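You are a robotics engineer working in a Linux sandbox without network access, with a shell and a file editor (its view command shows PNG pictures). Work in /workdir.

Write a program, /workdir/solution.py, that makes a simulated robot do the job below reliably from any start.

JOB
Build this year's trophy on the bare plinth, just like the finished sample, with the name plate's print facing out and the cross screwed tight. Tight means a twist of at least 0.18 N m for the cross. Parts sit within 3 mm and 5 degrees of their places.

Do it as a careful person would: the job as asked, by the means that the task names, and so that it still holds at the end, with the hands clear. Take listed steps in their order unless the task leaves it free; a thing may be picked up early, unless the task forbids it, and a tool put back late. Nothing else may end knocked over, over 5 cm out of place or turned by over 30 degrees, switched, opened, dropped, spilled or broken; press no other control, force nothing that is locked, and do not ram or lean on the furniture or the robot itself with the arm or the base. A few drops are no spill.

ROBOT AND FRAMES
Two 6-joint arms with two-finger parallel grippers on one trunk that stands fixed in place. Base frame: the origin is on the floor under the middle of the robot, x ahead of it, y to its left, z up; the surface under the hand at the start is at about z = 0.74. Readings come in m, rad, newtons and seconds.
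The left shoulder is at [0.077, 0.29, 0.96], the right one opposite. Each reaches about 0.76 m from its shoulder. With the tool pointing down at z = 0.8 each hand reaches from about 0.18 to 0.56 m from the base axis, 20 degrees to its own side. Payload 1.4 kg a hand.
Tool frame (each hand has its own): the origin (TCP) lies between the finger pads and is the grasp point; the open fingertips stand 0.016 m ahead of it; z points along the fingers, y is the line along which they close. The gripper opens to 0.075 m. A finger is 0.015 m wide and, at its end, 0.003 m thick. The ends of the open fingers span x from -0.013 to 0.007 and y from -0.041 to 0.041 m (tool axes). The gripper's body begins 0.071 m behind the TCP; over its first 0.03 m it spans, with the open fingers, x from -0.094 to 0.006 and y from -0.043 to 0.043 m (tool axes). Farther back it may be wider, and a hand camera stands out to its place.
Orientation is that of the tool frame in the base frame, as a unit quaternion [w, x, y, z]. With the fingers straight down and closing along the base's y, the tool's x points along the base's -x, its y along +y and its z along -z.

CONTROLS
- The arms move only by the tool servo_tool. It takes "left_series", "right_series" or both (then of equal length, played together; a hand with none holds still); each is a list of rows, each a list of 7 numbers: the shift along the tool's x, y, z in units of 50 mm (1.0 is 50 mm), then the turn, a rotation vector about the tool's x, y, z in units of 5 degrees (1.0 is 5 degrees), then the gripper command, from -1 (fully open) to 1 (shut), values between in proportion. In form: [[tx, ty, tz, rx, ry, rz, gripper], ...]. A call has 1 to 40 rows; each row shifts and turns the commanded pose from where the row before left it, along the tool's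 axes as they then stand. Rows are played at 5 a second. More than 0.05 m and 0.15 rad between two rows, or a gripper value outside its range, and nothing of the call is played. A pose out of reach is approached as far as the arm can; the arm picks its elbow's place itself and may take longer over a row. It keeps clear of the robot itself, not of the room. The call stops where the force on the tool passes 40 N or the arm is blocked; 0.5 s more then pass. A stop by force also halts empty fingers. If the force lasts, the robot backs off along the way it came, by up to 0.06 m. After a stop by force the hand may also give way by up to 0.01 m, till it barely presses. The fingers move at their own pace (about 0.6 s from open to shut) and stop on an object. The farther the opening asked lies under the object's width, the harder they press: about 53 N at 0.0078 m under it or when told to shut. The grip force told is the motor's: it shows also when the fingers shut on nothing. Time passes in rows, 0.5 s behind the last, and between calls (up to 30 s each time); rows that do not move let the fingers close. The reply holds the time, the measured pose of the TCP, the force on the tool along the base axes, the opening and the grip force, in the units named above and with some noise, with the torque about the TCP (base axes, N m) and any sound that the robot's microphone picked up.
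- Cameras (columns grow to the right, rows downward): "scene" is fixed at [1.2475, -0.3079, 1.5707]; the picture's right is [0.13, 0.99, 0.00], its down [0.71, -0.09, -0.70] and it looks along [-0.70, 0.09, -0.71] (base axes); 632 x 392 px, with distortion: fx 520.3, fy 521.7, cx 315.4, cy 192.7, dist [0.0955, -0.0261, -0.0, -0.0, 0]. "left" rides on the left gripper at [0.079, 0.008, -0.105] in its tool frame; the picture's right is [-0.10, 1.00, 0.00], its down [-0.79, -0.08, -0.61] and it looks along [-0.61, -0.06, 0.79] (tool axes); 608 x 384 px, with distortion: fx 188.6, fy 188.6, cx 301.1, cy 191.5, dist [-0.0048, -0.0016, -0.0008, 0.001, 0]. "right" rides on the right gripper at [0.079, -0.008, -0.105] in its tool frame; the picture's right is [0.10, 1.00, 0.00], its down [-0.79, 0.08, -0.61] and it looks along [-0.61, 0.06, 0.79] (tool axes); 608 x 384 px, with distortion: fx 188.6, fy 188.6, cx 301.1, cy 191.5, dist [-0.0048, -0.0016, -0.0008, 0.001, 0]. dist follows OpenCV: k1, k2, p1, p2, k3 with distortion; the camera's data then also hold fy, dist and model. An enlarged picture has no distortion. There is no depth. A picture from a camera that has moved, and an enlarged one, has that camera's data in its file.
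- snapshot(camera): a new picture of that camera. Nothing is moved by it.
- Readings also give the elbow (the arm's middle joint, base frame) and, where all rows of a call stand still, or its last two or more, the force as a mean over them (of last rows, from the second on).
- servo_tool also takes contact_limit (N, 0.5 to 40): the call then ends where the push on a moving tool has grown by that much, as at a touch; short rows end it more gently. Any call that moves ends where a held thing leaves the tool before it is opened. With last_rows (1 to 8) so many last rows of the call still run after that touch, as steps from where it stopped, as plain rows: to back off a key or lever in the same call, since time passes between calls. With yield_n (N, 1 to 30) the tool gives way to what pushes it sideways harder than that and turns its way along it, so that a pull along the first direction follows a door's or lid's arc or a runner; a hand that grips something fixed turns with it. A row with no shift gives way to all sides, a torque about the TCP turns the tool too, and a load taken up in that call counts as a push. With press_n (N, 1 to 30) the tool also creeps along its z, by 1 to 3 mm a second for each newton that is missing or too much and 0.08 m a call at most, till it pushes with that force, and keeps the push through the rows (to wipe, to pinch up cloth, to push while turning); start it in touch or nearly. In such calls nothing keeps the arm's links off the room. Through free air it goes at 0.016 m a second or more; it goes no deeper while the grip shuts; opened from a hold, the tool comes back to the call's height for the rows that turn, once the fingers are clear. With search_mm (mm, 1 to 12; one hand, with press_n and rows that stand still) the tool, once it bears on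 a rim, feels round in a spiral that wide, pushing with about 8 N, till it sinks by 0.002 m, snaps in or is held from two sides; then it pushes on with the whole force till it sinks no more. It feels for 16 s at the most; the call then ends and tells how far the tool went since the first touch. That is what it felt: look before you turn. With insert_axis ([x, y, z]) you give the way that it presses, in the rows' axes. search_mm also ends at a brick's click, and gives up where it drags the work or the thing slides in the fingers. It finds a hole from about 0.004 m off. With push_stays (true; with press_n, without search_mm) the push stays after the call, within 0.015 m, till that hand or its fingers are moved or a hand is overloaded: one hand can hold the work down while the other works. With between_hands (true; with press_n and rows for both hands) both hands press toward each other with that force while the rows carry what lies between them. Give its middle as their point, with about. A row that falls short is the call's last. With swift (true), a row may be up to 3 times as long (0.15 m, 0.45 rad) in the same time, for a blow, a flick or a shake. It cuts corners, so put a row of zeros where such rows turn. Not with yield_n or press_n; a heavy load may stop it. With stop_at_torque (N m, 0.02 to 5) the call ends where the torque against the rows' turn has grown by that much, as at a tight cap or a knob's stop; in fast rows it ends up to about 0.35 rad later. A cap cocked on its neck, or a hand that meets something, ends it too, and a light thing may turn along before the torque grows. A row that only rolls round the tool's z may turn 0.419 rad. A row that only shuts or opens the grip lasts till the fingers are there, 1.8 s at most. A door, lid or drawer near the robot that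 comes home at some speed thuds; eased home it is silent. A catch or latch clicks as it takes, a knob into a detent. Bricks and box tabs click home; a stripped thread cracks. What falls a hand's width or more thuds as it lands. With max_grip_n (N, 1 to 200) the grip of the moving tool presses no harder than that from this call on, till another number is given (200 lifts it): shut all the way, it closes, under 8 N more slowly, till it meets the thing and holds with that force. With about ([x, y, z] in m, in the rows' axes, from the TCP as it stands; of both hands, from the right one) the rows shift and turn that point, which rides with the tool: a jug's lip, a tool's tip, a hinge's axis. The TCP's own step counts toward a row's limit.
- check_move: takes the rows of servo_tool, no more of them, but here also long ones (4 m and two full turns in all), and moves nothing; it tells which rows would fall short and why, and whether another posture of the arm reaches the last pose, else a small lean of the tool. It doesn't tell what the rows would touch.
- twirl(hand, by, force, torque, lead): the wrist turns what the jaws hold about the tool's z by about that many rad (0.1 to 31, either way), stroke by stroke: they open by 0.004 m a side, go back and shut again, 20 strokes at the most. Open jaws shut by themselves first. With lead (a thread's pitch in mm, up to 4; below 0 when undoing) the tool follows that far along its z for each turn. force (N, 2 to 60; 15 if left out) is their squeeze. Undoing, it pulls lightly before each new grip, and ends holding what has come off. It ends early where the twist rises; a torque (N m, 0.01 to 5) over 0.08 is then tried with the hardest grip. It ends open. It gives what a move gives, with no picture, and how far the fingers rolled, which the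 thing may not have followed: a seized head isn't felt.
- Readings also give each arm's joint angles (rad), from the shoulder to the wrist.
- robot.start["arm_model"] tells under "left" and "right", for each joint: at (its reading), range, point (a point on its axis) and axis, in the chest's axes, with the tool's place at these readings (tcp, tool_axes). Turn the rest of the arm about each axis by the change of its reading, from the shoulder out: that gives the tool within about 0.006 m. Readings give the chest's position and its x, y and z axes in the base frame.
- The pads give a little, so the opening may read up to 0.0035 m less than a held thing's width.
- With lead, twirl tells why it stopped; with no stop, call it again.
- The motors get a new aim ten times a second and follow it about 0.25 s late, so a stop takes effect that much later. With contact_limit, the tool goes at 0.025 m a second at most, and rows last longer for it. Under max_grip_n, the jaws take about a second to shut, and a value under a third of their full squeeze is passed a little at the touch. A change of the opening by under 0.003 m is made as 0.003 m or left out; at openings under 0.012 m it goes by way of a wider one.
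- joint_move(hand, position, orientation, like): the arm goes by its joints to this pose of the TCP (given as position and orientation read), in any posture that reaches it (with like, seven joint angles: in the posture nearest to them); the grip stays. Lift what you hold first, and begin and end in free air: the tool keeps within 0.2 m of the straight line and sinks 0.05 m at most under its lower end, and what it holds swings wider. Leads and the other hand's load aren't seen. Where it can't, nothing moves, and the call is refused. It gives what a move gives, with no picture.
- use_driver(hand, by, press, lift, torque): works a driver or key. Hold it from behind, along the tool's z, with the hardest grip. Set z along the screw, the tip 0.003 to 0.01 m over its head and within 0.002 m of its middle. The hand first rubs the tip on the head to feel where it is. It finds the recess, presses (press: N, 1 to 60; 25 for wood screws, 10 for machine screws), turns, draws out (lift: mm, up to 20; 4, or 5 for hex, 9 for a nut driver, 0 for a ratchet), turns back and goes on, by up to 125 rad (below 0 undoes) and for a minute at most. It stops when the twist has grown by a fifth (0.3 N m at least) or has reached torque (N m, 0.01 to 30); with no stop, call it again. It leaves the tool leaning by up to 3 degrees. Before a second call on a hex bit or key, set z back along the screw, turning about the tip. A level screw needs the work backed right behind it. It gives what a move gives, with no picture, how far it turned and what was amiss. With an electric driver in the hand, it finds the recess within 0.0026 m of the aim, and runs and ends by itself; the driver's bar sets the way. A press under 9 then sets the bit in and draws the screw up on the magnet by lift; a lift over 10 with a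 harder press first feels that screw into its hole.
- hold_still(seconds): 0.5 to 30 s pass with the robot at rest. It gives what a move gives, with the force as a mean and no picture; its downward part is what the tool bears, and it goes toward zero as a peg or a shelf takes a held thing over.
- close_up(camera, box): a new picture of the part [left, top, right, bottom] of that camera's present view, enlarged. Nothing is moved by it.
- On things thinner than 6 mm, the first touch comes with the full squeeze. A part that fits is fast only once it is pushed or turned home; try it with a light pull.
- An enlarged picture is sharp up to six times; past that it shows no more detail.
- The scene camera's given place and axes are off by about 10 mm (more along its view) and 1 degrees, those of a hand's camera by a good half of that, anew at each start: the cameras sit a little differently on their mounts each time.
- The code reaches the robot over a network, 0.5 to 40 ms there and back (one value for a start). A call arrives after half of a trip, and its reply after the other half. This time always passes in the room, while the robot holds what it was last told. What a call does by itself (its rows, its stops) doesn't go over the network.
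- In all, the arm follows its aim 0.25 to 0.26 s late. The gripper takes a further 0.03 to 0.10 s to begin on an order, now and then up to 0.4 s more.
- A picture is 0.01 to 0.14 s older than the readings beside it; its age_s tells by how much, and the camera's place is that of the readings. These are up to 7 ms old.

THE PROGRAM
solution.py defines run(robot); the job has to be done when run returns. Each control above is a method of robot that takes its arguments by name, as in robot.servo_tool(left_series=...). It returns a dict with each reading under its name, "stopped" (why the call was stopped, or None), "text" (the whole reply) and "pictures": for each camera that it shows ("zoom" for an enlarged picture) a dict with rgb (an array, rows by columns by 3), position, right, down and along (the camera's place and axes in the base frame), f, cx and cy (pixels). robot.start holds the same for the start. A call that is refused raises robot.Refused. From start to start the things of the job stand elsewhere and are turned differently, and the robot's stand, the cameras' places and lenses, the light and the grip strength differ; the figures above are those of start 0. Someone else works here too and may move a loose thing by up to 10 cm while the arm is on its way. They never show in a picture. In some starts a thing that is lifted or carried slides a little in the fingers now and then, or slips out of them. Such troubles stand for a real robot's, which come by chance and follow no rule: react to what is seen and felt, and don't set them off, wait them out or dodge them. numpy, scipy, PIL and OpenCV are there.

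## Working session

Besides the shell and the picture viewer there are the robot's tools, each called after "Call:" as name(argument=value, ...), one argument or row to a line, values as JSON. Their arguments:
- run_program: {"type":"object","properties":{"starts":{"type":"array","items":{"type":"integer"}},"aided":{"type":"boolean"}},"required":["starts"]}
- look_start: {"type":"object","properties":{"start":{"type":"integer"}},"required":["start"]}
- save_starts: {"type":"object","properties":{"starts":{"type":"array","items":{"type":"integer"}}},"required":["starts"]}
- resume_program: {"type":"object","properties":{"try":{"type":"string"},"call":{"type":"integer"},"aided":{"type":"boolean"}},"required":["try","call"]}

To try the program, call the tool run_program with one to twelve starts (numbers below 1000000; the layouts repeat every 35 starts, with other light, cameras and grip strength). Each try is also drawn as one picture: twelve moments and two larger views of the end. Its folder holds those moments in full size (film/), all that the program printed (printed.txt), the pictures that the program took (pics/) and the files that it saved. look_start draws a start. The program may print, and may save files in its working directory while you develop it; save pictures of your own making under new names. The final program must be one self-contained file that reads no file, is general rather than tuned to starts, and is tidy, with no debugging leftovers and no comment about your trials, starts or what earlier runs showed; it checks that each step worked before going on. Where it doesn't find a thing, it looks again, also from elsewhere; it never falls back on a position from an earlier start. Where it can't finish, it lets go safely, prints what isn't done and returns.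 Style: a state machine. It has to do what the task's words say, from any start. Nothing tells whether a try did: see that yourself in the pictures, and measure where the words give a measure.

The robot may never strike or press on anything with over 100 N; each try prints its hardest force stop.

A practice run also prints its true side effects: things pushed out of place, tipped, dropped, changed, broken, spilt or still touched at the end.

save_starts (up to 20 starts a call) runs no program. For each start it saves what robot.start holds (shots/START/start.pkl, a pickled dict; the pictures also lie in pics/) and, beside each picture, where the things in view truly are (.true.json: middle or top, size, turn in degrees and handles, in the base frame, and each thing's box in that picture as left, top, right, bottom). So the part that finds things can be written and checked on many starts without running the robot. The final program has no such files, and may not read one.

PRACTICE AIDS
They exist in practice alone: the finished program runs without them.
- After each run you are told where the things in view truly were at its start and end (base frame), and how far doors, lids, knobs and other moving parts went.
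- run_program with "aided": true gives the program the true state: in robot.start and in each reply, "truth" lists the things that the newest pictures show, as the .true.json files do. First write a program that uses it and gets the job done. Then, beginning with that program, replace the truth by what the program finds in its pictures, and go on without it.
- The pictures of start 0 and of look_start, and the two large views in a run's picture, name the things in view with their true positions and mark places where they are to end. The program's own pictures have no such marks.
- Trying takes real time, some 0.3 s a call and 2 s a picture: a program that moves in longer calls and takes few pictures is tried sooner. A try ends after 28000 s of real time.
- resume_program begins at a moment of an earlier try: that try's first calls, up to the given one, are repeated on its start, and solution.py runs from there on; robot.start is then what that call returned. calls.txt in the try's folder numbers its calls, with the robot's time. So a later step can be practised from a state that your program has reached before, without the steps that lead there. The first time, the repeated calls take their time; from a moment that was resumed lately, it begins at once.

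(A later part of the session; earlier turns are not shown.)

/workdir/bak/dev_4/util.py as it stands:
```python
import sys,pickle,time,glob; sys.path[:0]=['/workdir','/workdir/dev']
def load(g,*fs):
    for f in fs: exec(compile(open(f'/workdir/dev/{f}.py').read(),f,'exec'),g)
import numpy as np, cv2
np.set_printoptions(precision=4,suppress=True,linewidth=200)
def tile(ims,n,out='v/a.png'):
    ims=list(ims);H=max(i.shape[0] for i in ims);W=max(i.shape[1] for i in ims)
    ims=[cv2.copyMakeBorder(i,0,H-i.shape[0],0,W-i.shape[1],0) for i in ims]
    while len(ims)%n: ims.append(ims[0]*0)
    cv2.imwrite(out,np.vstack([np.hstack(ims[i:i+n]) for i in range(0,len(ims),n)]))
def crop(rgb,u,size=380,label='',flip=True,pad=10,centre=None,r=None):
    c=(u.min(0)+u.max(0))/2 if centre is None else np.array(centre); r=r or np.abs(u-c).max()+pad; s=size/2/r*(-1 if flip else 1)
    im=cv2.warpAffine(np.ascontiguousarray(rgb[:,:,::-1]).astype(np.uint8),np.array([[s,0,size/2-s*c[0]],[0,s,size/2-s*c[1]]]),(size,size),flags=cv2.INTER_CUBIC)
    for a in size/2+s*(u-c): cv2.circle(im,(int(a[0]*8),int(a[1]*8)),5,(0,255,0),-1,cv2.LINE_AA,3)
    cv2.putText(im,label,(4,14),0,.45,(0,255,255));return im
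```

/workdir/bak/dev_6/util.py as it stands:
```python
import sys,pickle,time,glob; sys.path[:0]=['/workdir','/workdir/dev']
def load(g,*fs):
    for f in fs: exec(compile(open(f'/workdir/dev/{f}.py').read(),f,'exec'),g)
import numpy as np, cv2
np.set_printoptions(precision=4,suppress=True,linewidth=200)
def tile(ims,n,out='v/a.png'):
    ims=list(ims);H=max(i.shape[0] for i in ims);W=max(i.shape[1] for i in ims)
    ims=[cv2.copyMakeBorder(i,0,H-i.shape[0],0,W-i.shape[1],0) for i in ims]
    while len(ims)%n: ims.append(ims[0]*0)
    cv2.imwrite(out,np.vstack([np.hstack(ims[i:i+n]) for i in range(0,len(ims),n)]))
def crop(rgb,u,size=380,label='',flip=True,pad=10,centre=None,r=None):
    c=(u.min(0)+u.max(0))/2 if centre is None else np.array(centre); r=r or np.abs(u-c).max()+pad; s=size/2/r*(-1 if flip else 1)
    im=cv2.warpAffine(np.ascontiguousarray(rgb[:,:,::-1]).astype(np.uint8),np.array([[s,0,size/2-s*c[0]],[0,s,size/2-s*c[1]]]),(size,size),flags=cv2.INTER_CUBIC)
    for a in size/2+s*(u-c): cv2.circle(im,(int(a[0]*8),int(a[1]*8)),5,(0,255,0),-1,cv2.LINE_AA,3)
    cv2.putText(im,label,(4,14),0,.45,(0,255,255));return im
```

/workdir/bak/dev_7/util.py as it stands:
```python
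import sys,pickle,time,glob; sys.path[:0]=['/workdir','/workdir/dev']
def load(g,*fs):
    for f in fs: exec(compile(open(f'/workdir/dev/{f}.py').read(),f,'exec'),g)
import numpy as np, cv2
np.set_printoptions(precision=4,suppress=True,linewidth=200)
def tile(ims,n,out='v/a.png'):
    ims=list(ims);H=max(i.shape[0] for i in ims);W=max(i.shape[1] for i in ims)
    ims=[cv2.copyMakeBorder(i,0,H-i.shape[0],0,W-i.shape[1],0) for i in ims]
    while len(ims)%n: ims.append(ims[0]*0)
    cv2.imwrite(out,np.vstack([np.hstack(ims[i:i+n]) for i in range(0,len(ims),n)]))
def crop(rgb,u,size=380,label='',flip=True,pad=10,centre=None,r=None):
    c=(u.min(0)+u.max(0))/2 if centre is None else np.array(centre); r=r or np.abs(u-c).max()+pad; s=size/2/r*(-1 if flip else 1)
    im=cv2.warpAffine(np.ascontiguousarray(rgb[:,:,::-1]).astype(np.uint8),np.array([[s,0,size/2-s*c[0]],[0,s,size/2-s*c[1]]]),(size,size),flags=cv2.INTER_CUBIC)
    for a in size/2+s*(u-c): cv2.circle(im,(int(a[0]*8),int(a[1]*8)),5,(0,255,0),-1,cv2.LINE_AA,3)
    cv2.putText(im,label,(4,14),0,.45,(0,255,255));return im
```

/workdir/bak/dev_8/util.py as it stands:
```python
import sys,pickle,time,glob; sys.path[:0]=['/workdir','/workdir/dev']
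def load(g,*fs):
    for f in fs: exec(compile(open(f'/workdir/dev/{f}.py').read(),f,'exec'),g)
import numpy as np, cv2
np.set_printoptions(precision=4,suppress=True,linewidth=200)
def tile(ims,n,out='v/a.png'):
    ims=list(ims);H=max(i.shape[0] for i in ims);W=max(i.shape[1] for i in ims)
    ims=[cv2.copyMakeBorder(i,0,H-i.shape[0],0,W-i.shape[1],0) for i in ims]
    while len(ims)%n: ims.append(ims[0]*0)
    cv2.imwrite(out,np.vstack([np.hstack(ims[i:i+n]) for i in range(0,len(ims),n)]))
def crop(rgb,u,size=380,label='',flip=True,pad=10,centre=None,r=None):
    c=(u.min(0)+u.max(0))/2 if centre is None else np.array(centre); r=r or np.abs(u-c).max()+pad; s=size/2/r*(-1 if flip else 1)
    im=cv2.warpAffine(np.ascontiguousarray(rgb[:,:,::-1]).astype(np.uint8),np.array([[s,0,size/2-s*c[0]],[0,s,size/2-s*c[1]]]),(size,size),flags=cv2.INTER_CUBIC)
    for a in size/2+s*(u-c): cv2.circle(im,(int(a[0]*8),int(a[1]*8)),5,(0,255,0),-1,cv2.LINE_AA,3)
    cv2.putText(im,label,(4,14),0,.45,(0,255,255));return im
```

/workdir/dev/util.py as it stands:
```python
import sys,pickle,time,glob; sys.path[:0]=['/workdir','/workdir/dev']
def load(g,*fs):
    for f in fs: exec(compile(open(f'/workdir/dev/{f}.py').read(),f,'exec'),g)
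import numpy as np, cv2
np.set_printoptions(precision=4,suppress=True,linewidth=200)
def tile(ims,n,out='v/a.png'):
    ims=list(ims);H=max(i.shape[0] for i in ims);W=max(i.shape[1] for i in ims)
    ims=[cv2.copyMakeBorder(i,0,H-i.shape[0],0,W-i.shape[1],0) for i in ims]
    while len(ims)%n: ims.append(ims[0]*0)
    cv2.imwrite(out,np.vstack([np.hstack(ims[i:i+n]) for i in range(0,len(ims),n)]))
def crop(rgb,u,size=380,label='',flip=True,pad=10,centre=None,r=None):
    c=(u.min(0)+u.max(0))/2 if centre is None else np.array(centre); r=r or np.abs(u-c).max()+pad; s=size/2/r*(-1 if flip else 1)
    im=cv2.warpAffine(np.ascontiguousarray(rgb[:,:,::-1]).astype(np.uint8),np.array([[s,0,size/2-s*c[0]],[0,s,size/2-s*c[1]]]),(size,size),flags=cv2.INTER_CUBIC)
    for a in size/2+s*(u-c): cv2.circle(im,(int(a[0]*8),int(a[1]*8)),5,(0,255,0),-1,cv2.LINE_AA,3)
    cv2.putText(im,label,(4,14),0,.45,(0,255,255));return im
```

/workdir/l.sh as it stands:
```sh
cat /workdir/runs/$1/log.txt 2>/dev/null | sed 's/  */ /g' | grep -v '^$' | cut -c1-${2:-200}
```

Call:
run_program(
  starts=[246,259,260,262,281,294,295,297],
)

```text
start 246: the program ran to its end; ended at 197 s after 168 calls; force stops 0; side effects: none; picture: runs/059_start246/film.png
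truly, at the start (base frame, m): round foot middle [0.336, -0.229, 0.747], turned 10.0 degrees; large ring middle [0.239, -0.11, 0.745], turned -56.0 degrees; cone middle [0.274, 0.227, 0.753], turned 137.0 degrees; medium ring middle [0.553, -0.033, 0.745], turned 83.0 degrees; stem middle [0.251, 0.115, 0.757], turned 72.0 degrees; small ring middle [0.399, 0.208, 0.745], turned -176.0 degrees; collar middle [0.532, 0.142, 0.747], turned 3.0 degrees; neck middle [0.449, -0.253, 0.747], turned -14.0 degrees; crown middle [0.468, 0.121, 0.756], turned 98.0 degrees; name plate middle [0.534, -0.293, 0.76], turned -98.0 degrees; cross middle [0.262, -0.228, 0.748], turned 128.0 degrees; plate holder middle [0.534, -0.293, 0.746], turned -98.0 degrees
truly, at the end (base frame, m): round foot middle [0.336, -0.229, 0.747], turned 10.0 degrees; large ring middle [0.239, -0.11, 0.745], turned -56.0 degrees; cone middle [0.274, 0.227, 0.753], turned 137.0 degrees; medium ring middle [0.553, -0.033, 0.745], turned 83.0 degrees; stem middle [0.251, 0.115, 0.757], turned 72.0 degrees; small ring middle [0.399, 0.208, 0.745], turned -176.0 degrees; collar middle [0.532, 0.142, 0.747], turned 3.0 degrees; neck middle [0.449, -0.253, 0.747], turned -14.0 degrees; crown middle [0.468, 0.121, 0.756], turned 98.0 degrees; name plate middle [0.318, -0.01, 0.778], turned -90.0 degrees; cross middle [0.262, -0.228, 0.748], turned 128.0 degrees; bare plinth middle [0.37, -0.01, 0.84], turned -90.0 degrees; plate holder middle [0.533, -0.293, 0.746], turned -98.0 degrees
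picks 1 misses 0 calls 168 ['name plate'] width 0.0022
real time 204

start 259: the program ran to its end; ended at 230 s after 181 calls; force stops 0; side effects: none; picture: runs/059_start259/film.png
truly, at the start (base frame, m): round foot middle [0.539, -0.298, 0.747], turned -144.0 degrees; large ring middle [0.533, -0.069, 0.745], turned -11.0 degrees; cone middle [0.343, 0.098, 0.753], turned -165.0 degrees; medium ring middle [0.302, -0.408, 0.745], turned 32.0 degrees; stem middle [0.215, -0.251, 0.757], turned -154.0 degrees; small ring middle [0.278, 0.061, 0.745], turned -13.0 degrees; collar middle [0.267, 0.133, 0.747], turned 165.0 degrees; neck middle [0.439, -0.191, 0.747], turned -67.0 degrees; crown middle [0.224, -0.047, 0.756], turned 29.0 degrees; name plate middle [0.348, -0.26, 0.76], turned -118.0 degrees; cross middle [0.441, -0.427, 0.748], turned 2.0 degrees; plate holder middle [0.348, -0.26, 0.746], turned -118.0 degrees; bare plinth middle [0.37, -0.06, 0.84], turned -90.0 degrees; sample sign middle [0.603, 0.23, 0.76], turned -90.0 degrees; finished trophy middle [0.671, 0.028, 0.857], turned -74.0 degrees
truly, at the end (base frame, m): round foot middle [0.539, -0.298, 0.747], turned -144.0 degrees; large ring middle [0.533, -0.069, 0.745], turned -11.0 degrees; cone middle [0.343, 0.098, 0.753], turned -165.0 degrees; medium ring middle [0.302, -0.408, 0.745], turned 32.0 degrees; stem middle [0.215, -0.251, 0.757], turned -154.0 degrees; small ring middle [0.278, 0.061, 0.745], turned -13.0 degrees; collar middle [0.267, 0.133, 0.747], turned 165.0 degrees; neck middle [0.439, -0.191, 0.747], turned -67.0 degrees; crown middle [0.224, -0.047, 0.756], turned 29.0 degrees; name plate middle [0.318, -0.06, 0.778], turned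 -90.0 degrees; cross middle [0.441, -0.427, 0.748], turned 2.0 degrees; bare plinth middle [0.37, -0.06, 0.84], turned -90.0 degrees; plate holder middle [0.35, -0.26, 0.746], turned -118.0 degrees
picks 1 misses 0 calls 181 ['name plate'] width 0.0024
real time 235

start 260: the program ran to its end; ended at 180 s after 137 calls; force stops 0; side effects: none; picture: runs/059_start260/film.png
truly, at the start (base frame, m): round foot middle [0.402, -0.38, 0.747], turned -31.0 degrees; large ring middle [0.497, -0.073, 0.745], turned -100.0 degrees; cone middle [0.236, 0.08, 0.753], turned 116.0 degrees; medium ring middle [0.182, -0.044, 0.745], turned -115.0 degrees; stem middle [0.413, -0.194, 0.757], turned 121.0 degrees; small ring middle [0.304, 0.167, 0.745], turned 59.0 degrees; collar middle [0.362, 0.186, 0.747], turned 149.0 degrees; neck middle [0.266, -0.209, 0.747], turned -107.0 degrees; crown middle [0.302, 0.319, 0.756], turned 9.0 degrees; name plate middle [0.522, -0.225, 0.76], turned -64.0 degrees; cross middle [0.325, -0.114, 0.748], turned -94.0 degrees; bare plinth middle [0.37, 0.04, 0.84], turned -90.0 degrees; plate holder middle [0.522, -0.225, 0.746], turned -64.0 degrees
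truly, at the end (base frame, m): round foot middle [0.402, -0.38, 0.747], turned -31.0 degrees; large ring middle [0.497, -0.073, 0.745], turned -100.0 degrees; cone middle [0.236, 0.08, 0.753], turned 116.0 degrees; medium ring middle [0.182, -0.044, 0.745], turned -115.0 degrees; stem middle [0.413, -0.194, 0.757], turned 121.0 degrees; small ring middle [0.304, 0.167, 0.745], turned 59.0 degrees; collar middle [0.362, 0.186, 0.747], turned 149.0 degrees; neck middle [0.266, -0.209, 0.747], turned -107.0 degrees; crown middle [0.302, 0.319, 0.756], turned 9.0 degrees; name plate middle [0.318, 0.041, 0.778], turned -90.0 degrees; cross middle [0.325, -0.114, 0.748], turned -94.0 degrees; bare plinth middle [0.37, 0.04, 0.84], turned -90.0 degrees; plate holder middle [0.522, -0.225, 0.746], turned -64.0 degrees; finished trophy middle [0.654, 0.147, 0.857], turned -115.0 degrees; sample sign middle [0.603, 0.33, 0.76], turned -90.0 degrees
picks 1 misses 0 calls 137 ['name plate'] width 0.0691
real time 189

start 262: the program ran to its end; ended at 217 s after 163 calls; force stops 0; side effects: none; picture: runs/059_start262/film.png
truly, at the start (base frame, m): round foot middle [0.493, -0.231, 0.747], turned -114.0 degrees; large ring middle [0.347, 0.299, 0.745], turned -11.0 degrees; cone middle [0.562, 0.157, 0.753], turned 50.0 degrees; medium ring middle [0.384, -0.144, 0.745], turned -103.0 degrees; stem middle [0.212, -0.336, 0.757], turned -47.0 degrees; small ring middle [0.215, 0.004, 0.745], turned 41.0 degrees; collar middle [0.314, 0.127, 0.747], turned 117.0 degrees; neck middle [0.501, -0.002, 0.747], turned 57.0 degrees; crown middle [0.195, 0.127, 0.756], turned -143.0 degrees; name plate middle [0.35, -0.293, 0.76], turned -90.0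 degrees; cross middle [0.294, -0.207, 0.748], turned -43.0 degrees; plate holder middle [0.35, -0.293, 0.746], turned -90.0 degrees; bare plinth middle [0.37, -0.01, 0.84], turned -90.0 degrees
truly, at the end (base frame, m): round foot middle [0.493, -0.231, 0.747], turned -114.0 degrees; large ring middle [0.347, 0.299, 0.745], turned -11.0 degrees; cone middle [0.562, 0.157, 0.753], turned 50.0 degrees; medium ring middle [0.384, -0.144, 0.745], turned -103.0 degrees; stem middle [0.212, -0.336, 0.757], turned -47.0 degrees; small ring middle [0.215, 0.004, 0.745], turned 41.0 degrees; collar middle [0.314, 0.127, 0.747], turned 117.0 degrees; neck middle [0.501, -0.002, 0.747], turned 57.0 degrees; crown middle [0.195, 0.127, 0.756], turned -143.0 degrees; name plate middle [0.318, -0.009, 0.778], turned -90.0 degrees; cross middle [0.294, -0.207, 0.748], turned -43.0 degrees; bare plinth middle [0.37, -0.01, 0.84], turned -90.0 degrees; plate holder middle [0.351, -0.293, 0.746], turned -90.0 degrees; sample sign middle [0.603, 0.28, 0.76], turned -90.0 degrees
picks 1 misses 0 calls 163 ['name plate'] width 0.0024
real time 200

start 281: the program ran to its end; ended at 215 s after 173 calls; force stops 0; side effects: none; picture: runs/059_start281/film.png
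truly, at the start (base frame, m): round foot middle [0.336, -0.229, 0.747], turned 10.0 degrees; large ring middle [0.239, -0.11, 0.745], turned -56.0 degrees; cone middle [0.274, 0.227, 0.753], turned 137.0 degrees; medium ring middle [0.553, -0.033, 0.745], turned 83.0 degrees; stem middle [0.251, 0.116, 0.757], turned 72.0 degrees; small ring middle [0.399, 0.208, 0.745], turned -176.0 degrees; collar middle [0.532, 0.142, 0.747], turned 3.0 degrees; neck middle [0.449, -0.253, 0.747], turned -14.0 degrees; crown middle [0.468, 0.121, 0.756], turned 98.0 degrees; name plate middle [0.534, -0.293, 0.76], turned -98.0 degrees; cross middle [0.262, -0.228, 0.748], turned 128.0 degrees; bare plinth middle [0.37, -0.01, 0.84], turned -90.0 degrees; sample sign middle [0.602, 0.28, 0.76], turned -90.0 degrees; plate holder middle [0.534, -0.293, 0.746], turned -98.0 degrees; finished trophy middle [0.676, 0.053, 0.857], turned -122.0 degrees
truly, at the end (base frame, m): round foot middle [0.336, -0.229, 0.747], turned 10.0 degrees; large ring middle [0.239, -0.11, 0.745], turned -56.0 degrees; cone middle [0.274, 0.227, 0.753], turned 137.0 degrees; medium ring middle [0.553, -0.033, 0.745], turned 83.0 degrees; stem middle [0.251, 0.116, 0.757], turned 72.0 degrees; small ring middle [0.399, 0.208, 0.745], turned -176.0 degrees; collar middle [0.532, 0.142, 0.747], turned 3.0 degrees; neck middle [0.449, -0.253, 0.747], turned -14.0 degrees; crown middle [0.468, 0.121, 0.756], turned 98.0 degrees; name plate middle [0.318, -0.01, 0.778], turned -90.0 degrees; cross middle [0.262, -0.228, 0.748], turned 128.0 degrees; bare plinth middle [0.37, -0.01, 0.84], turned -90.0 degrees
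picks 1 misses 0 calls 173 ['name plate'] width 0.0025
real time 211

start 294: the program ran to its end; ended at 193 s after 158 calls; force stops 0; side effects: none; picture: runs/059_start294/film.png
truly, at the start (base frame, m): round foot middle [0.539, -0.298, 0.747], turned -144.0 degrees; large ring middle [0.533, -0.069, 0.745], turned -11.0 degrees; cone middle [0.343, 0.098, 0.753], turned -165.0 degrees; medium ring middle [0.302, -0.408, 0.745], turned 32.0 degrees; stem middle [0.215, -0.251, 0.757], turned -154.0 degrees; small ring middle [0.278, 0.061, 0.745], turned -13.0 degrees; collar middle [0.267, 0.133, 0.747], turned 165.0 degrees; neck middle [0.439, -0.191, 0.747], turned -67.0 degrees; crown middle [0.224, -0.047, 0.756], turned 29.0 degrees; name plate middle [0.348, -0.26, 0.76], turned -118.0 degrees; cross middle [0.441, -0.427, 0.748], turned 2.0 degrees; plate holder middle [0.348, -0.26, 0.746], turned -118.0 degrees; bare plinth middle [0.37, -0.06, 0.84], turned -90.0 degrees; sample sign middle [0.603, 0.23, 0.76], turned -90.0 degrees; finished trophy middle [0.671, 0.028, 0.857], turned -74.0 degrees
truly, at the end (base frame, m): round foot middle [0.539, -0.298, 0.747], turned -144.0 degrees; large ring middle [0.533, -0.069, 0.745], turned -11.0 degrees; cone middle [0.343, 0.098, 0.753], turned -165.0 degrees; medium ring middle [0.302, -0.408, 0.745], turned 32.0 degrees; stem middle [0.215, -0.251, 0.757], turned -154.0 degrees; small ring middle [0.278, 0.061, 0.745], turned -13.0 degrees; collar middle [0.267, 0.133, 0.747], turned 165.0 degrees; neck middle [0.439, -0.191, 0.747], turned -67.0 degrees; crown middle [0.224, -0.047, 0.756], turned 29.0 degrees; name plate middle [0.318, -0.06, 0.778], turned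 -90.0 degrees; cross middle [0.441, -0.427, 0.748], turned 2.0 degrees; bare plinth middle [0.37, -0.06, 0.84], turned -90.0 degrees; plate holder middle [0.349, -0.26, 0.746], turned -118.0 degrees
picks 1 misses 0 calls 158 ['name plate'] width 0.0025
real time 191

start 295: the program ran to its end; ended at 181 s after 149 calls; force stops 0; side effects: none; picture: runs/059_start295/film.png
truly, at the start (base frame, m): round foot middle [0.402, -0.38, 0.747], turned -31.0 degrees; large ring middle [0.497, -0.073, 0.745], turned -100.0 degrees; cone middle [0.236, 0.08, 0.753], turned 116.0 degrees; medium ring middle [0.182, -0.044, 0.745], turned -115.0 degrees; stem middle [0.413, -0.194, 0.757], turned 121.0 degrees; small ring middle [0.304, 0.167, 0.745], turned 59.0 degrees; collar middle [0.362, 0.186, 0.747], turned 149.0 degrees; neck middle [0.266, -0.209, 0.747], turned -107.0 degrees; crown middle [0.302, 0.319, 0.756], turned 9.0 degrees; name plate middle [0.522, -0.225, 0.76], turned -64.0 degrees; cross middle [0.325, -0.114, 0.748], turned -94.0 degrees; bare plinth middle [0.37, 0.04, 0.84], turned -90.0 degrees; finished trophy middle [0.654, 0.147, 0.857], turned -115.0 degrees; sample sign middle [0.603, 0.33, 0.76], turned -90.0 degrees; plate holder middle [0.522, -0.225, 0.746], turned -64.0 degrees
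truly, at the end (base frame, m): round foot middle [0.402, -0.38, 0.747], turned -31.0 degrees; large ring middle [0.497, -0.073, 0.745], turned -100.0 degrees; cone middle [0.236, 0.08, 0.753], turned 116.0 degrees; medium ring middle [0.182, -0.044, 0.745], turned -115.0 degrees; stem middle [0.413, -0.194, 0.757], turned 121.0 degrees; small ring middle [0.304, 0.167, 0.745], turned 59.0 degrees; collar middle [0.362, 0.186, 0.747], turned 149.0 degrees; neck middle [0.266, -0.209, 0.747], turned -107.0 degrees; crown middle [0.302, 0.319, 0.756], turned 9.0 degrees; name plate middle [0.318, 0.041, 0.778], turned -90.0 degrees; cross middle [0.325, -0.114, 0.748], turned -94.0 degrees; bare plinth middle [0.37, 0.04, 0.84], turned -90.0 degrees; plate holder middle [0.522, -0.225, 0.746], turned -64.0 degrees; finished trophy middle [0.654, 0.147, 0.857], turned -115.0 degrees; sample sign middle [0.603, 0.33, 0.76], turned -90.0 degrees
picks 1 misses 0 calls 149 ['name plate'] width 0.0689
real time 185

start 297: the program ran to its end; ended at 210 s after 159 calls; force stops 0; side effects: none; picture: runs/059_start297/film.png
truly, at the start (base frame, m): round foot middle [0.493, -0.231, 0.747], turned -114.0 degrees; large ring middle [0.347, 0.299, 0.745], turned -11.0 degrees; cone middle [0.562, 0.157, 0.753], turned 50.0 degrees; medium ring middle [0.384, -0.144, 0.745], turned -103.0 degrees; stem middle [0.212, -0.336, 0.757], turned -47.0 degrees; small ring middle [0.215, 0.004, 0.745], turned 41.0 degrees; collar middle [0.314, 0.127, 0.747], turned 117.0 degrees; neck middle [0.501, -0.002, 0.747], turned 57.0 degrees; crown middle [0.195, 0.127, 0.756], turned -143.0 degrees; name plate middle [0.35, -0.293, 0.76], turned -90.0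 degrees; cross middle [0.294, -0.207, 0.748], turned -43.0 degrees; bare plinth middle [0.37, -0.01, 0.84], turned -90.0 degrees; plate holder middle [0.35, -0.293, 0.746], turned -90.0 degrees; sample sign middle [0.603, 0.28, 0.76], turned -90.0 degrees
truly, at the end (base frame, m): round foot middle [0.493, -0.231, 0.747], turned -114.0 degrees; large ring middle [0.347, 0.299, 0.745], turned -11.0 degrees; cone middle [0.562, 0.157, 0.753], turned 50.0 degrees; medium ring middle [0.384, -0.144, 0.745], turned -103.0 degrees; stem middle [0.212, -0.336, 0.757], turned -47.0 degrees; small ring middle [0.215, 0.004, 0.745], turned 41.0 degrees; collar middle [0.314, 0.127, 0.747], turned 117.0 degrees; neck middle [0.501, -0.002, 0.747], turned 57.0 degrees; crown middle [0.195, 0.127, 0.756], turned -143.0 degrees; name plate middle [0.318, -0.01, 0.778], turned -90.0 degrees; cross middle [0.294, -0.207, 0.748], turned -43.0 degrees; bare plinth middle [0.37, -0.01, 0.84], turned -90.0 degrees; plate holder middle [0.352, -0.293, 0.746], turned -89.0 degrees
picks 1 misses 0 calls 159 ['name plate'] width 0.0024
real time 208
```

```bash
cd /workdir && for s in 246 259 262 281 294 297; do echo "#### $s"; sh l.sh 059_start$s 150 | awk '/INSERT_PLATE/{n++} n>0{print}' | grep -v " print " | grep -v "measure name plate 1.00" | cut -c1-130; done | head -190
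```

```text
#### 246
124[46] == INSERT_PLATE name plate
124[46] watch 192 True 4.01 [ 0.32 -0.19 -0.15] 89.50
127[47] plinth 1.00 [ 1.54 -0.85 -1.62 1.05 -4.24 2.28]
130[48] measure name plate 0.88 0.55 [ 0.2 0.1 -0. 8.6 0.4 -4.5]
131[49] slot 0.96 miss [-1.9 0.1 40.5 0.5 2.9 -1.2]
132[50] measure name plate 0.97 0.97 [ 0.8 -1.5 -0.5 -4. 19.4 22.1]
132[50] watched [-0.61 0.44 0.66] [ 0.8 -1.5 -0.5 -4. 19.4 22.1]
132[50] so [-1.9 -0.6 41.2 -3.5 2.9 -1.2]
135[51] slot 0.94 miss [ 2. 1.4 12.4 1.1 -3.4 2.5]
136[52] measure name plate 0.97 0.96 [ 0.7 -0.9 -1.5 -1.6 18.3 19.3]
136[52] watched [-0.59 0.42 0.69] [ 0.7 -0.9 -1.5 -1.6 18.3 19.3]
136[52] so [ 2. 1.2 11.9 -0.5 -3.4 2.5]
138[52] settle [-0.6 0. 0.4 0.7 -0.6 -0. ]
139[53] slot 0.94 miss [ 1.1 2.3 4.9 -0.5 6.1 0.6]
140[54] measure name plate 0.97 0.95 [-0.7 0.7 -2.3 8.5 6.2 25.1]
140[54] watched [-0.59 0.41 0.7 ] [-0.7 0.7 -2.3 8.5 6.2 25.1]
140[54] so [1. 2.6 2. 8. 6.1 0.6]
145[54] settle [-0.4 0.2 0.2 0.2 -0.5 0.1]
146[55] slot 0.93 miss [ 2.4 2.9 6.7 11.6 -2.4 -0.4]
147[56] measure name plate 0.97 0.95 [ 1.1 -1. 1. -11.3 21.4 16.5]
147[56] watched [-0.58 0.42 0.7 ] [ 1.1 -1. 1. -11.3 21.4 16.5]
147[56] so [ 2.4 2.9 9.3 0.2 -2.4 -0.4]
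148[56] settle [-0.5 -0.6 -0.3 0.7 -0.5 0.1]
149[57] slot 0.94 miss [ 2.3 2.8 5.8 -3.3 0.1 -0.8]
150[58] measure name plate 0.94 0.92 [ 0.5 -0.3 -0.8 4.6 6.8 20.9]
150[58] watched [-0.58 0.41 0.7 ] [ 0.5 -0.3 -0.8 4.6 6.8 20.9]
150[58] so [ 2.3 2.9 5.8 1.2 0.1 -0.8]
153[59] slot 0.94 miss [ -0.1 -0.3 -4. -17.7 13.9 -1.1]
154[60] measure name plate 0.94 0.93 [ 0.5 -0.3 -0.7 -1.3 6.1 19.7]
154[60] watched [-0.58 0.4 0.71] [ 0.5 -0.3 -0.7 -1.3 6.1 19.7]
154[60] so [ -0.1 -0.3 -4. -19.1 13.9 -1.1]
157[61] slot 0.96 miss [ 0.4 0.7 -9.5 -1.3 0.1 2.6]
158[62] measure name plate 0.92 0.93 [ 0.3 -0.3 -0.7 4.1 5.2 22.6]
158[62] watched [-0.57 0.41 0.72] [ 0.3 -0.3 -0.7 4.1 5.2 22.6]
158[62] so [ 0.4 0.7 -9.7 2.8 0.1 2.6]
161[62] == VERIFY name plate
162[63] plinth 0.98 [-0.71 -0.8 -1.38 -3.44 0.28 -1.82]
164[63] watch 222 False 2.52 [ 0.24 0.11 -0.08] 112.42
167[64] plinth 0.97 [ 0.3 -0.59 0.72 -3.84 1.05 -3.08]
168[65] measure name plate 0.99 0.99 [-0.1 0.3 0.1 -1.8 -2.8 3.8]
168[65] == CHOOSE name plate
#### 259
136[51] == INSERT_PLATE name plate
136[51] watch 265 True 3.87 [ 0.28 -0.18 -0.14] 90.32
139[52] plinth 0.97 [ 1.95 -1.41 -0.36 -3.65 -4.45 2.51]
142[53] measure name plate 0.92 0.78 [-0.1 0.8 -1.1 6.6 1.5 1.4]
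143[54] slot 0.97 miss [ -4.2 -0.5 36.4 -10. 13.9 2.6]
144[55] watched [-0.55 0.47 0.69] [-0.7 0.3 1.5 -2.8 11.2 -0.5]
144[55] so [ -4.2 -0.7 37.2 -12.8 13.9 2.7]
147[56] slot 0.95 miss [ 1.9 0.2 12. 0.7 -0.5 -3.2]
148[57] measure name plate 0.99 0.95 [-1.4 0.5 0.7 -5.2 11.6 -2.4]
148[57] watched [-0.53 0.45 0.72] [-1.4 0.5 0.7 -5.2 11.6 -2.4]
148[57] so [ 1.9 -0.3 11. -4.5 -0.5 -3.2]
151[57] settle [ 0.4 -0. 0.2 0.5 -0.9 -0.3]
152[58] slot 0.94 miss [1.1 2.6 5.7 3.8 9.5 1.9]
153[59] measure name plate 0.98 0.97 [ 0.3 -0.5 -1. 23.9 19.9 16.5]
153[59] watched [-0.53 0.45 0.72] [ 0.3 -0.5 -1. 23.9 19.9 16.5]
153[59] so [ 1.1 2.6 5.5 27.7 9.5 1.8]
156[59] settle [ 0.3 0.7 0.3 -0.5 -0.9 -0.6]
157[60] slot 0.95 miss [ 2.9 1.2 5.5 20.4 1.1 3.9]
158[61] measure name plate 0.98 0.96 [ 0.6 -0.8 -1.4 -1.3 18.1 13.7]
158[61] watched [-0.53 0.46 0.71] [ 0.6 -0.8 -1.4 -1.3 18.1 13.7]
158[61] so [ 2.9 1.2 5.3 19.2 1.1 3.9]
161[61] settle [-0.5 0.3 0.3 -0.5 -0.9 0. ]
162[62] slot 0.94 miss [ 1.4 2.7 5.4 26.3 7.9 -0.7]
163[63] measure name plate 0.98 0.96 [-0.5 0.2 -0.6 1.8 28.2 19.1]
163[63] watched [-0.53 0.46 0.71] [-0.5 0.2 -0.6 1.8 28.2 19.1]
163[63] so [ 1.4 2.9 4.8 28.1 7.9 -0.7]
166[64] slot 0.95 miss [-1.2 0.4 -2.3 14.2 22.6 -1.1]
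167[65] measure name plate 0.93 0.95 [-0.8 0.9 -2.2 8.6 5. 20.1]
167[65] watched [-0.53 0.45 0.72] [-0.8 0.9 -2.2 8.6 5. 20.1]
167[65] so [-1.3 0.8 -5.4 22.8 22.6 -1.2]
170[66] slot 0.95 miss [ 0.4 0.4 -12.7 5.4 1.4 -2.9]
171[67] measure name plate 0.90 0.94 [ 1.4 -1.5 1.2 -14.7 5.3 9. ]
171[67] watched [-0.51 0.44 0.74] [ 1.4 -1.5 1.2 -14.7 5.3 9. ]
171[67] so [ 0.4 0.2 -9.3 -9.3 1.4 -2.9]
174[67] == VERIFY name plate
175[68] plinth 0.97 [-0.42 -1.01 -0.33 -0.09 -0.34 -2.06]
177[68] watch 201 False 2.66 [ 0.26 0.11 -0.08] 113.24
180[69] plinth 0.97 [-0.96 -0.03 0.05 -1.93 2.05 -0.01]
181[70] measure name plate 0.97 0.99 [ 0.9 0.6 -1. -23.1 4.9 -23.2]
181[70] == CHOOSE name plate
#### 262
126[44] == INSERT_PLATE name plate
126[44] watch 208 True 3.89 [ 0.29 -0.19 -0.14] 90.35
129[45] plinth 0.98 [ 2.29 -0.09 -0.65 -1.75 -2.36 5.07]
132[46] measure name plate 0.87 0.53 [-0.3 -0.9 -0.3 21.3 -0.7 4.1]
133[47] slot 0.97 miss [-1.4 -2. 40.9 12.9 1.3 16.2]
134[48] measure name plate 0.97 0.98 [ 0.6 0.1 -1.1 -0.1 18.1 10.2]
134[48] watched [-0.56 0.49 0.66] [ 0.6 0.1 -1.1 -0.1 18.1 10.2]
134[48] so [-1.5 -1.1 40.7 12.8 1.3 16.2]
137[49] slot 0.94 miss [ 0.7 0.8 11.3 1.2 -3.4 -0.8]
138[50] measure name plate 0.97 0.97 [ 0.3 -0.5 -1.2 -0.8 17.8 8.4]
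138[50] watched [-0.54 0.45 0.71] [ 0.3 -0.5 -1.2 -0.8 17.8 8.4]
138[50] so [ 0.7 0.8 10.9 0.3 -3.4 -0.8]
143[50] settle [-0.1 0.1 -0.1 0.5 -0.3 0.1]
144[51] slot 0.93 miss [ 2.5 2.8 7.2 4. -7. -1.4]
145[52] measure name plate 0.97 0.98 [ 0.5 -0.5 -1.3 -0.5 16.9 8.7]
145[52] watched [-0.54 0.44 0.72] [ 0.5 -0.5 -1.3 -0.5 16.9 8.7]
145[52] so [ 2.5 3. 6.9 3.4 -7. -1.4]
148[53] slot 0.95 miss [ -0.1 0.1 -2.3 -13.3 7.4 -1.8]
149[54] measure name plate 0.95 0.97 [ 0.4 -0.2 -0.6 3.2 9.1 11.9]
149[54] watched [-0.54 0.43 0.73] [ 0.4 -0.2 -0.6 3.2 9.1 11.9]
149[54] so [ -0.1 0.3 -2.3 -10.1 7.4 -1.8]
152[55] slot 0.96 miss [ 0.3 0.5 -8.8 -1.8 7.5 1.5]
153[56] measure name plate 0.97 0.96 [ -0.2 0.7 0.3 -30.1 -4. -13.7]
153[56] watched [-0.53 0.43 0.73] [ -0.2 0.7 0.3 -30.1 -4. -13.7]
153[56] so [ 0.3 1. -8.9 -31.8 7.5 1.6]
156[56] == VERIFY name plate
157[57] plinth 0.96 [ 1.13 0.21 -0.47 -0.96 -2.49 -3.67]
159[57] watch 189 True 2.39 [ 0.21 0.14 -0.13] 113.27
162[58] plinth 0.99 [-0.67 0.92 -0.04 -3.39 1.46 -0.63]
163[59] measure name plate 0.98 0.99 [-0.2 0.2 0.6 -1.2 -3.6 -3.8]
163[59] == CHOOSE name plate
#### 281
131[46] == INSERT_PLATE name plate
131[46] watch 223 True 4.21 [ 0.33 -0.18 -0.18] 89.40
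134[47] plinth 1.00 [ 1.49 -1.68 -2.69 -3.81 -3.64 1.7 ]
137[48] measure name plate 0.97 0.33 [-0.2 1. -1.1 14.8 0.4 -3.1]
138[49] slot 0.95 miss [-3.2 -0.1 39.2 6.3 5.2 6.3]
139[50] measure name plate 0.99 0.92 [ -0.3 -1.3 3.5 -22.8 9. -3.5]
139[50] watched [-0.6 0.4 0.7] [ -0.3 -1.3 3.5 -22.8 9. -3.5]
139[50] so [ -3.1 -1.6 42.5 -16.5 5.2 6.4]
142[51] slot 0.96 miss [ 1.2 -0.1 11.5 4.5 1.3 -4.6]
143[52] measure name plate 0.99 0.92 [-1.3 0.6 1. -0.1 5.1 -0.8]
143[52] watched [-0.58 0.37 0.72] [-1.3 0.6 1. -0.1 5.1 -0.8]
143[52] so [ 1.2 -0.3 11.1 4.4 1.3 -4.6]
153[52] settle [-0. -0.4 0. 0.1 -0.7 -0.2]
154[53] slot 0.98 miss [2.1 2. 5.7 8.9 2.4 1.2]
155[54] measure name plate 0.95 0.91 [ 0.3 -0.3 -0.5 22.8 2.4 19.4]
155[54] watched [-0.58 0.37 0.73] [ 0.3 -0.3 -0.5 22.8 2.4 19.4]
155[54] so [ 2.1 1.9 5.6 31.8 2.4 1.2]
158[55] slot 0.98 miss [-0.3 -0.5 -3.9 16.2 16.6 0.9]
159[56] measure name plate 0.96 0.91 [ 0.4 -0.3 -0.7 1.4 4.8 20.4]
159[56] watched [-0.57 0.38 0.73] [ 0.4 -0.3 -0.7 1.4 4.8 20.4]
159[56] so [-0.3 -0.5 -4.1 17.5 16.6 0.9]
162[57] slot 0.97 miss [ 0.1 0.3 -8.6 8.6 -0.3 -1.7]
163[58] measure name plate 0.94 0.93 [ 0.4 -0.1 -0.7 3.6 3.4 21.6]
163[58] watched [-0.56 0.37 0.74] [ 0.4 -0.1 -0.7 3.6 3.4 21.6]
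163[58] so [ 0.1 0.5 -8.7 12.2 -0.3 -1.7]
166[58] == VERIFY name plate
167[59] plinth 0.97 [-0.04 0.17 0.38 -2.29 -3.03 -1.41]
169[59] watch 231 True 2.33 [ 0.25 0.16 -0.12] 112.32
172[60] plinth 0.99 [-0.14 0.63 0.53 -1.55 1.19 -0.9 ]
173[61] == CHOOSE name plate
#### 294
119[45] == INSERT_PLATE name plate
119[45] watch 249 True 3.96 [ 0.29 -0.19 -0.14] 90.47
122[46] plinth 1.00 [ 2.17 -0.86 -1.05 -4.2 -2.7 2.17]
125[47] measure name plate 0.96 0.69 [-0.1 0.5 -0.9 5.3 1.4 -1.1]
126[48] slot 0.92 miss [-0.6 -0.8 39.8 -1.3 7. -1.5]
127[49] measure name plate 0.97 0.92 [ 0.7 -1.7 -0.4 8.2 17.6 18. ]
127[49] watched [-0.57 0.47 0.67] [ 0.7 -1.7 -0.4 8.2 17.6 18. ]
127[49] so [-0.6 -1.7 40.4 6.9 7. -1.5]
130[50] slot 0.94 miss [ 0.9 -0.2 11.7 -0.6 -1.5 -4.7]
131[51] measure name plate 0.96 0.92 [ 0.5 -1.2 -1.7 -5.1 17.3 12.9]
131[51] watched [-0.54 0.45 0.71] [ 0.5 -1.2 -1.7 -5.1 17.3 12.9]
131[51] so [ 0.9 -0.8 11. -5.7 -1.4 -4.7]
134[51] settle [-0.2 0.4 0.3 0.6 -0.6 -0.1]
135[52] slot 0.96 miss [1.6 2.4 6.1 3.4 2.1 3.8]
136[53] measure name plate 0.90 0.92 [ 0.3 0.3 -1.5 17.9 23.6 12.5]
136[53] watched [-0.54 0.44 0.71] [ 0.3 0.3 -1.5 17.9 23.6 12.5]
136[53] so [ 1.6 3.2 5.5 21.3 2.2 3.7]
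138[53] settle [-0.5 -0.1 0.3 -0.2 -0.6 0. ]
139[54] slot 0.94 miss [ 2.8 1.7 5.5 13.8 -3.7 -3.5]
140[55] measure name plate 0.95 0.92 [ 0.8 -1.1 -0.9 -16.7 17. 12.3]
140[55] watched [-0.54 0.45 0.71] [ 0.8 -1.1 -0.9 -16.7 17. 12.3]
140[55] so [ 2.8 1.5 5.9 -2.9 -3.6 -3.5]
143[56] slot 0.96 miss [ -0.3 -1.5 -2.1 -19.2 13.5 -3.6]
144[57] measure name plate 0.98 0.89 [-0.9 1. -2.3 11. 4.4 22.5]
144[57] watched [-0.54 0.43 0.73] [-0.9 1. -2.3 11. 4.4 22.5]
144[57] so [-0.3 -1.1 -5.5 -8.2 13.5 -3.7]
147[58] slot 0.93 miss [ 0.3 -0.4 -11. 1.3 2.9 -4. ]
148[59] measure name plate 0.97 0.93 [ 0.2 -0.3 -0.8 -3.4 5.8 17.9]
148[59] watched [-0.53 0.43 0.73] [ 0.2 -0.3 -0.8 -3.4 5.8 17.9]
148[59] so [ 0.3 -0.4 -11.4 -2.1 2.9 -4. ]
151[59] == VERIFY name plate
152[60] plinth 0.97 [ 0.22 0.3 -0.73 0.83 -1.34 0.48]
154[60] watch 177 False 2.61 [ 0.25 0.11 -0.07] 113.39
157[61] plinth 0.99 [-0.31 0.23 0.2 -1.78 0.6 1.72]
158[62] measure name plate 0.97 1.00 [ 1.2 0.7 -1.4 -15.8 6. -18.1]
158[62] == CHOOSE name plate
#### 297
125[46] == INSERT_PLATE name plate
125[46] watch 233 True 3.73 [ 0.28 -0.18 -0.13] 90.23
128[47] plinth 0.98 [ 3.24 -1.78 0.34 -2.98 -4.82 5.56]
132[49] slot 0.97 miss [ 1.3 1.8 38.6 17.6 -6.9 -2.3]
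133[50] measure name plate 0.99 0.94 [ -0.7 -1. 3. -20.6 8.2 -4.4]
133[50] watched [-0.56 0.47 0.68] [ -0.7 -1. 3. -20.6 8.2 -4.4]
```

```bash
cd /workdir && cat sh.py; S=.8 N=3 python3 sh.py runs/059_start259 57 59 61 65 67 70
```

```text
import sys;sys.path[:0]=['/workdir/dev']
from util import *
load(globals(),'a_geo','b_shapes','c_view')
# sh.py run idx... : overlay of stored fits
r=sorted(glob.glob('runs/%s*'%sys.argv[1]))[-1] if '/' not in sys.argv[1] else sys.argv[1]
S=pickle.load(open(r+'/shots.pkl','rb'));ims=[]
import os;sc=float(os.environ.get('S',.8))
idx=[j for a in sys.argv[2:] for j in (range(int(a.split(':')[0]),int(a.split(':')[1])+1) if ':' in a else [int(a)])]
for i in idx:
    s=S[i];rgb=cv2.imdecode(s['jpg'],1);v=View(dict(s['pic'],rgb=rgb));im=np.ascontiguousarray(rgb[:,:,::-1])
    for k,(pcs,G) in enumerate(s['fits']):
        for u in v.project(apply(G,outline(v,pcs,G,spacing=6)[0])): cv2.circle(im,(int(u[0]*8),int(u[1]*8)),7,[(0,255,0),(255,255,0),(255,0,255)][k%3],-1,cv2.LINE_AA,3)
    im=cv2.resize(im[::-1,::-1],None,fx=sc,fy=sc,interpolation=cv2.INTER_AREA);cv2.putText(im,'%d %s %s'%(i,s['side'],(s['notes'] or [''])[0][:30]),(4,14),0,.45,(0,255,255));ims.append(im)
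tile(ims,int(os.environ.get('N',4)))
```

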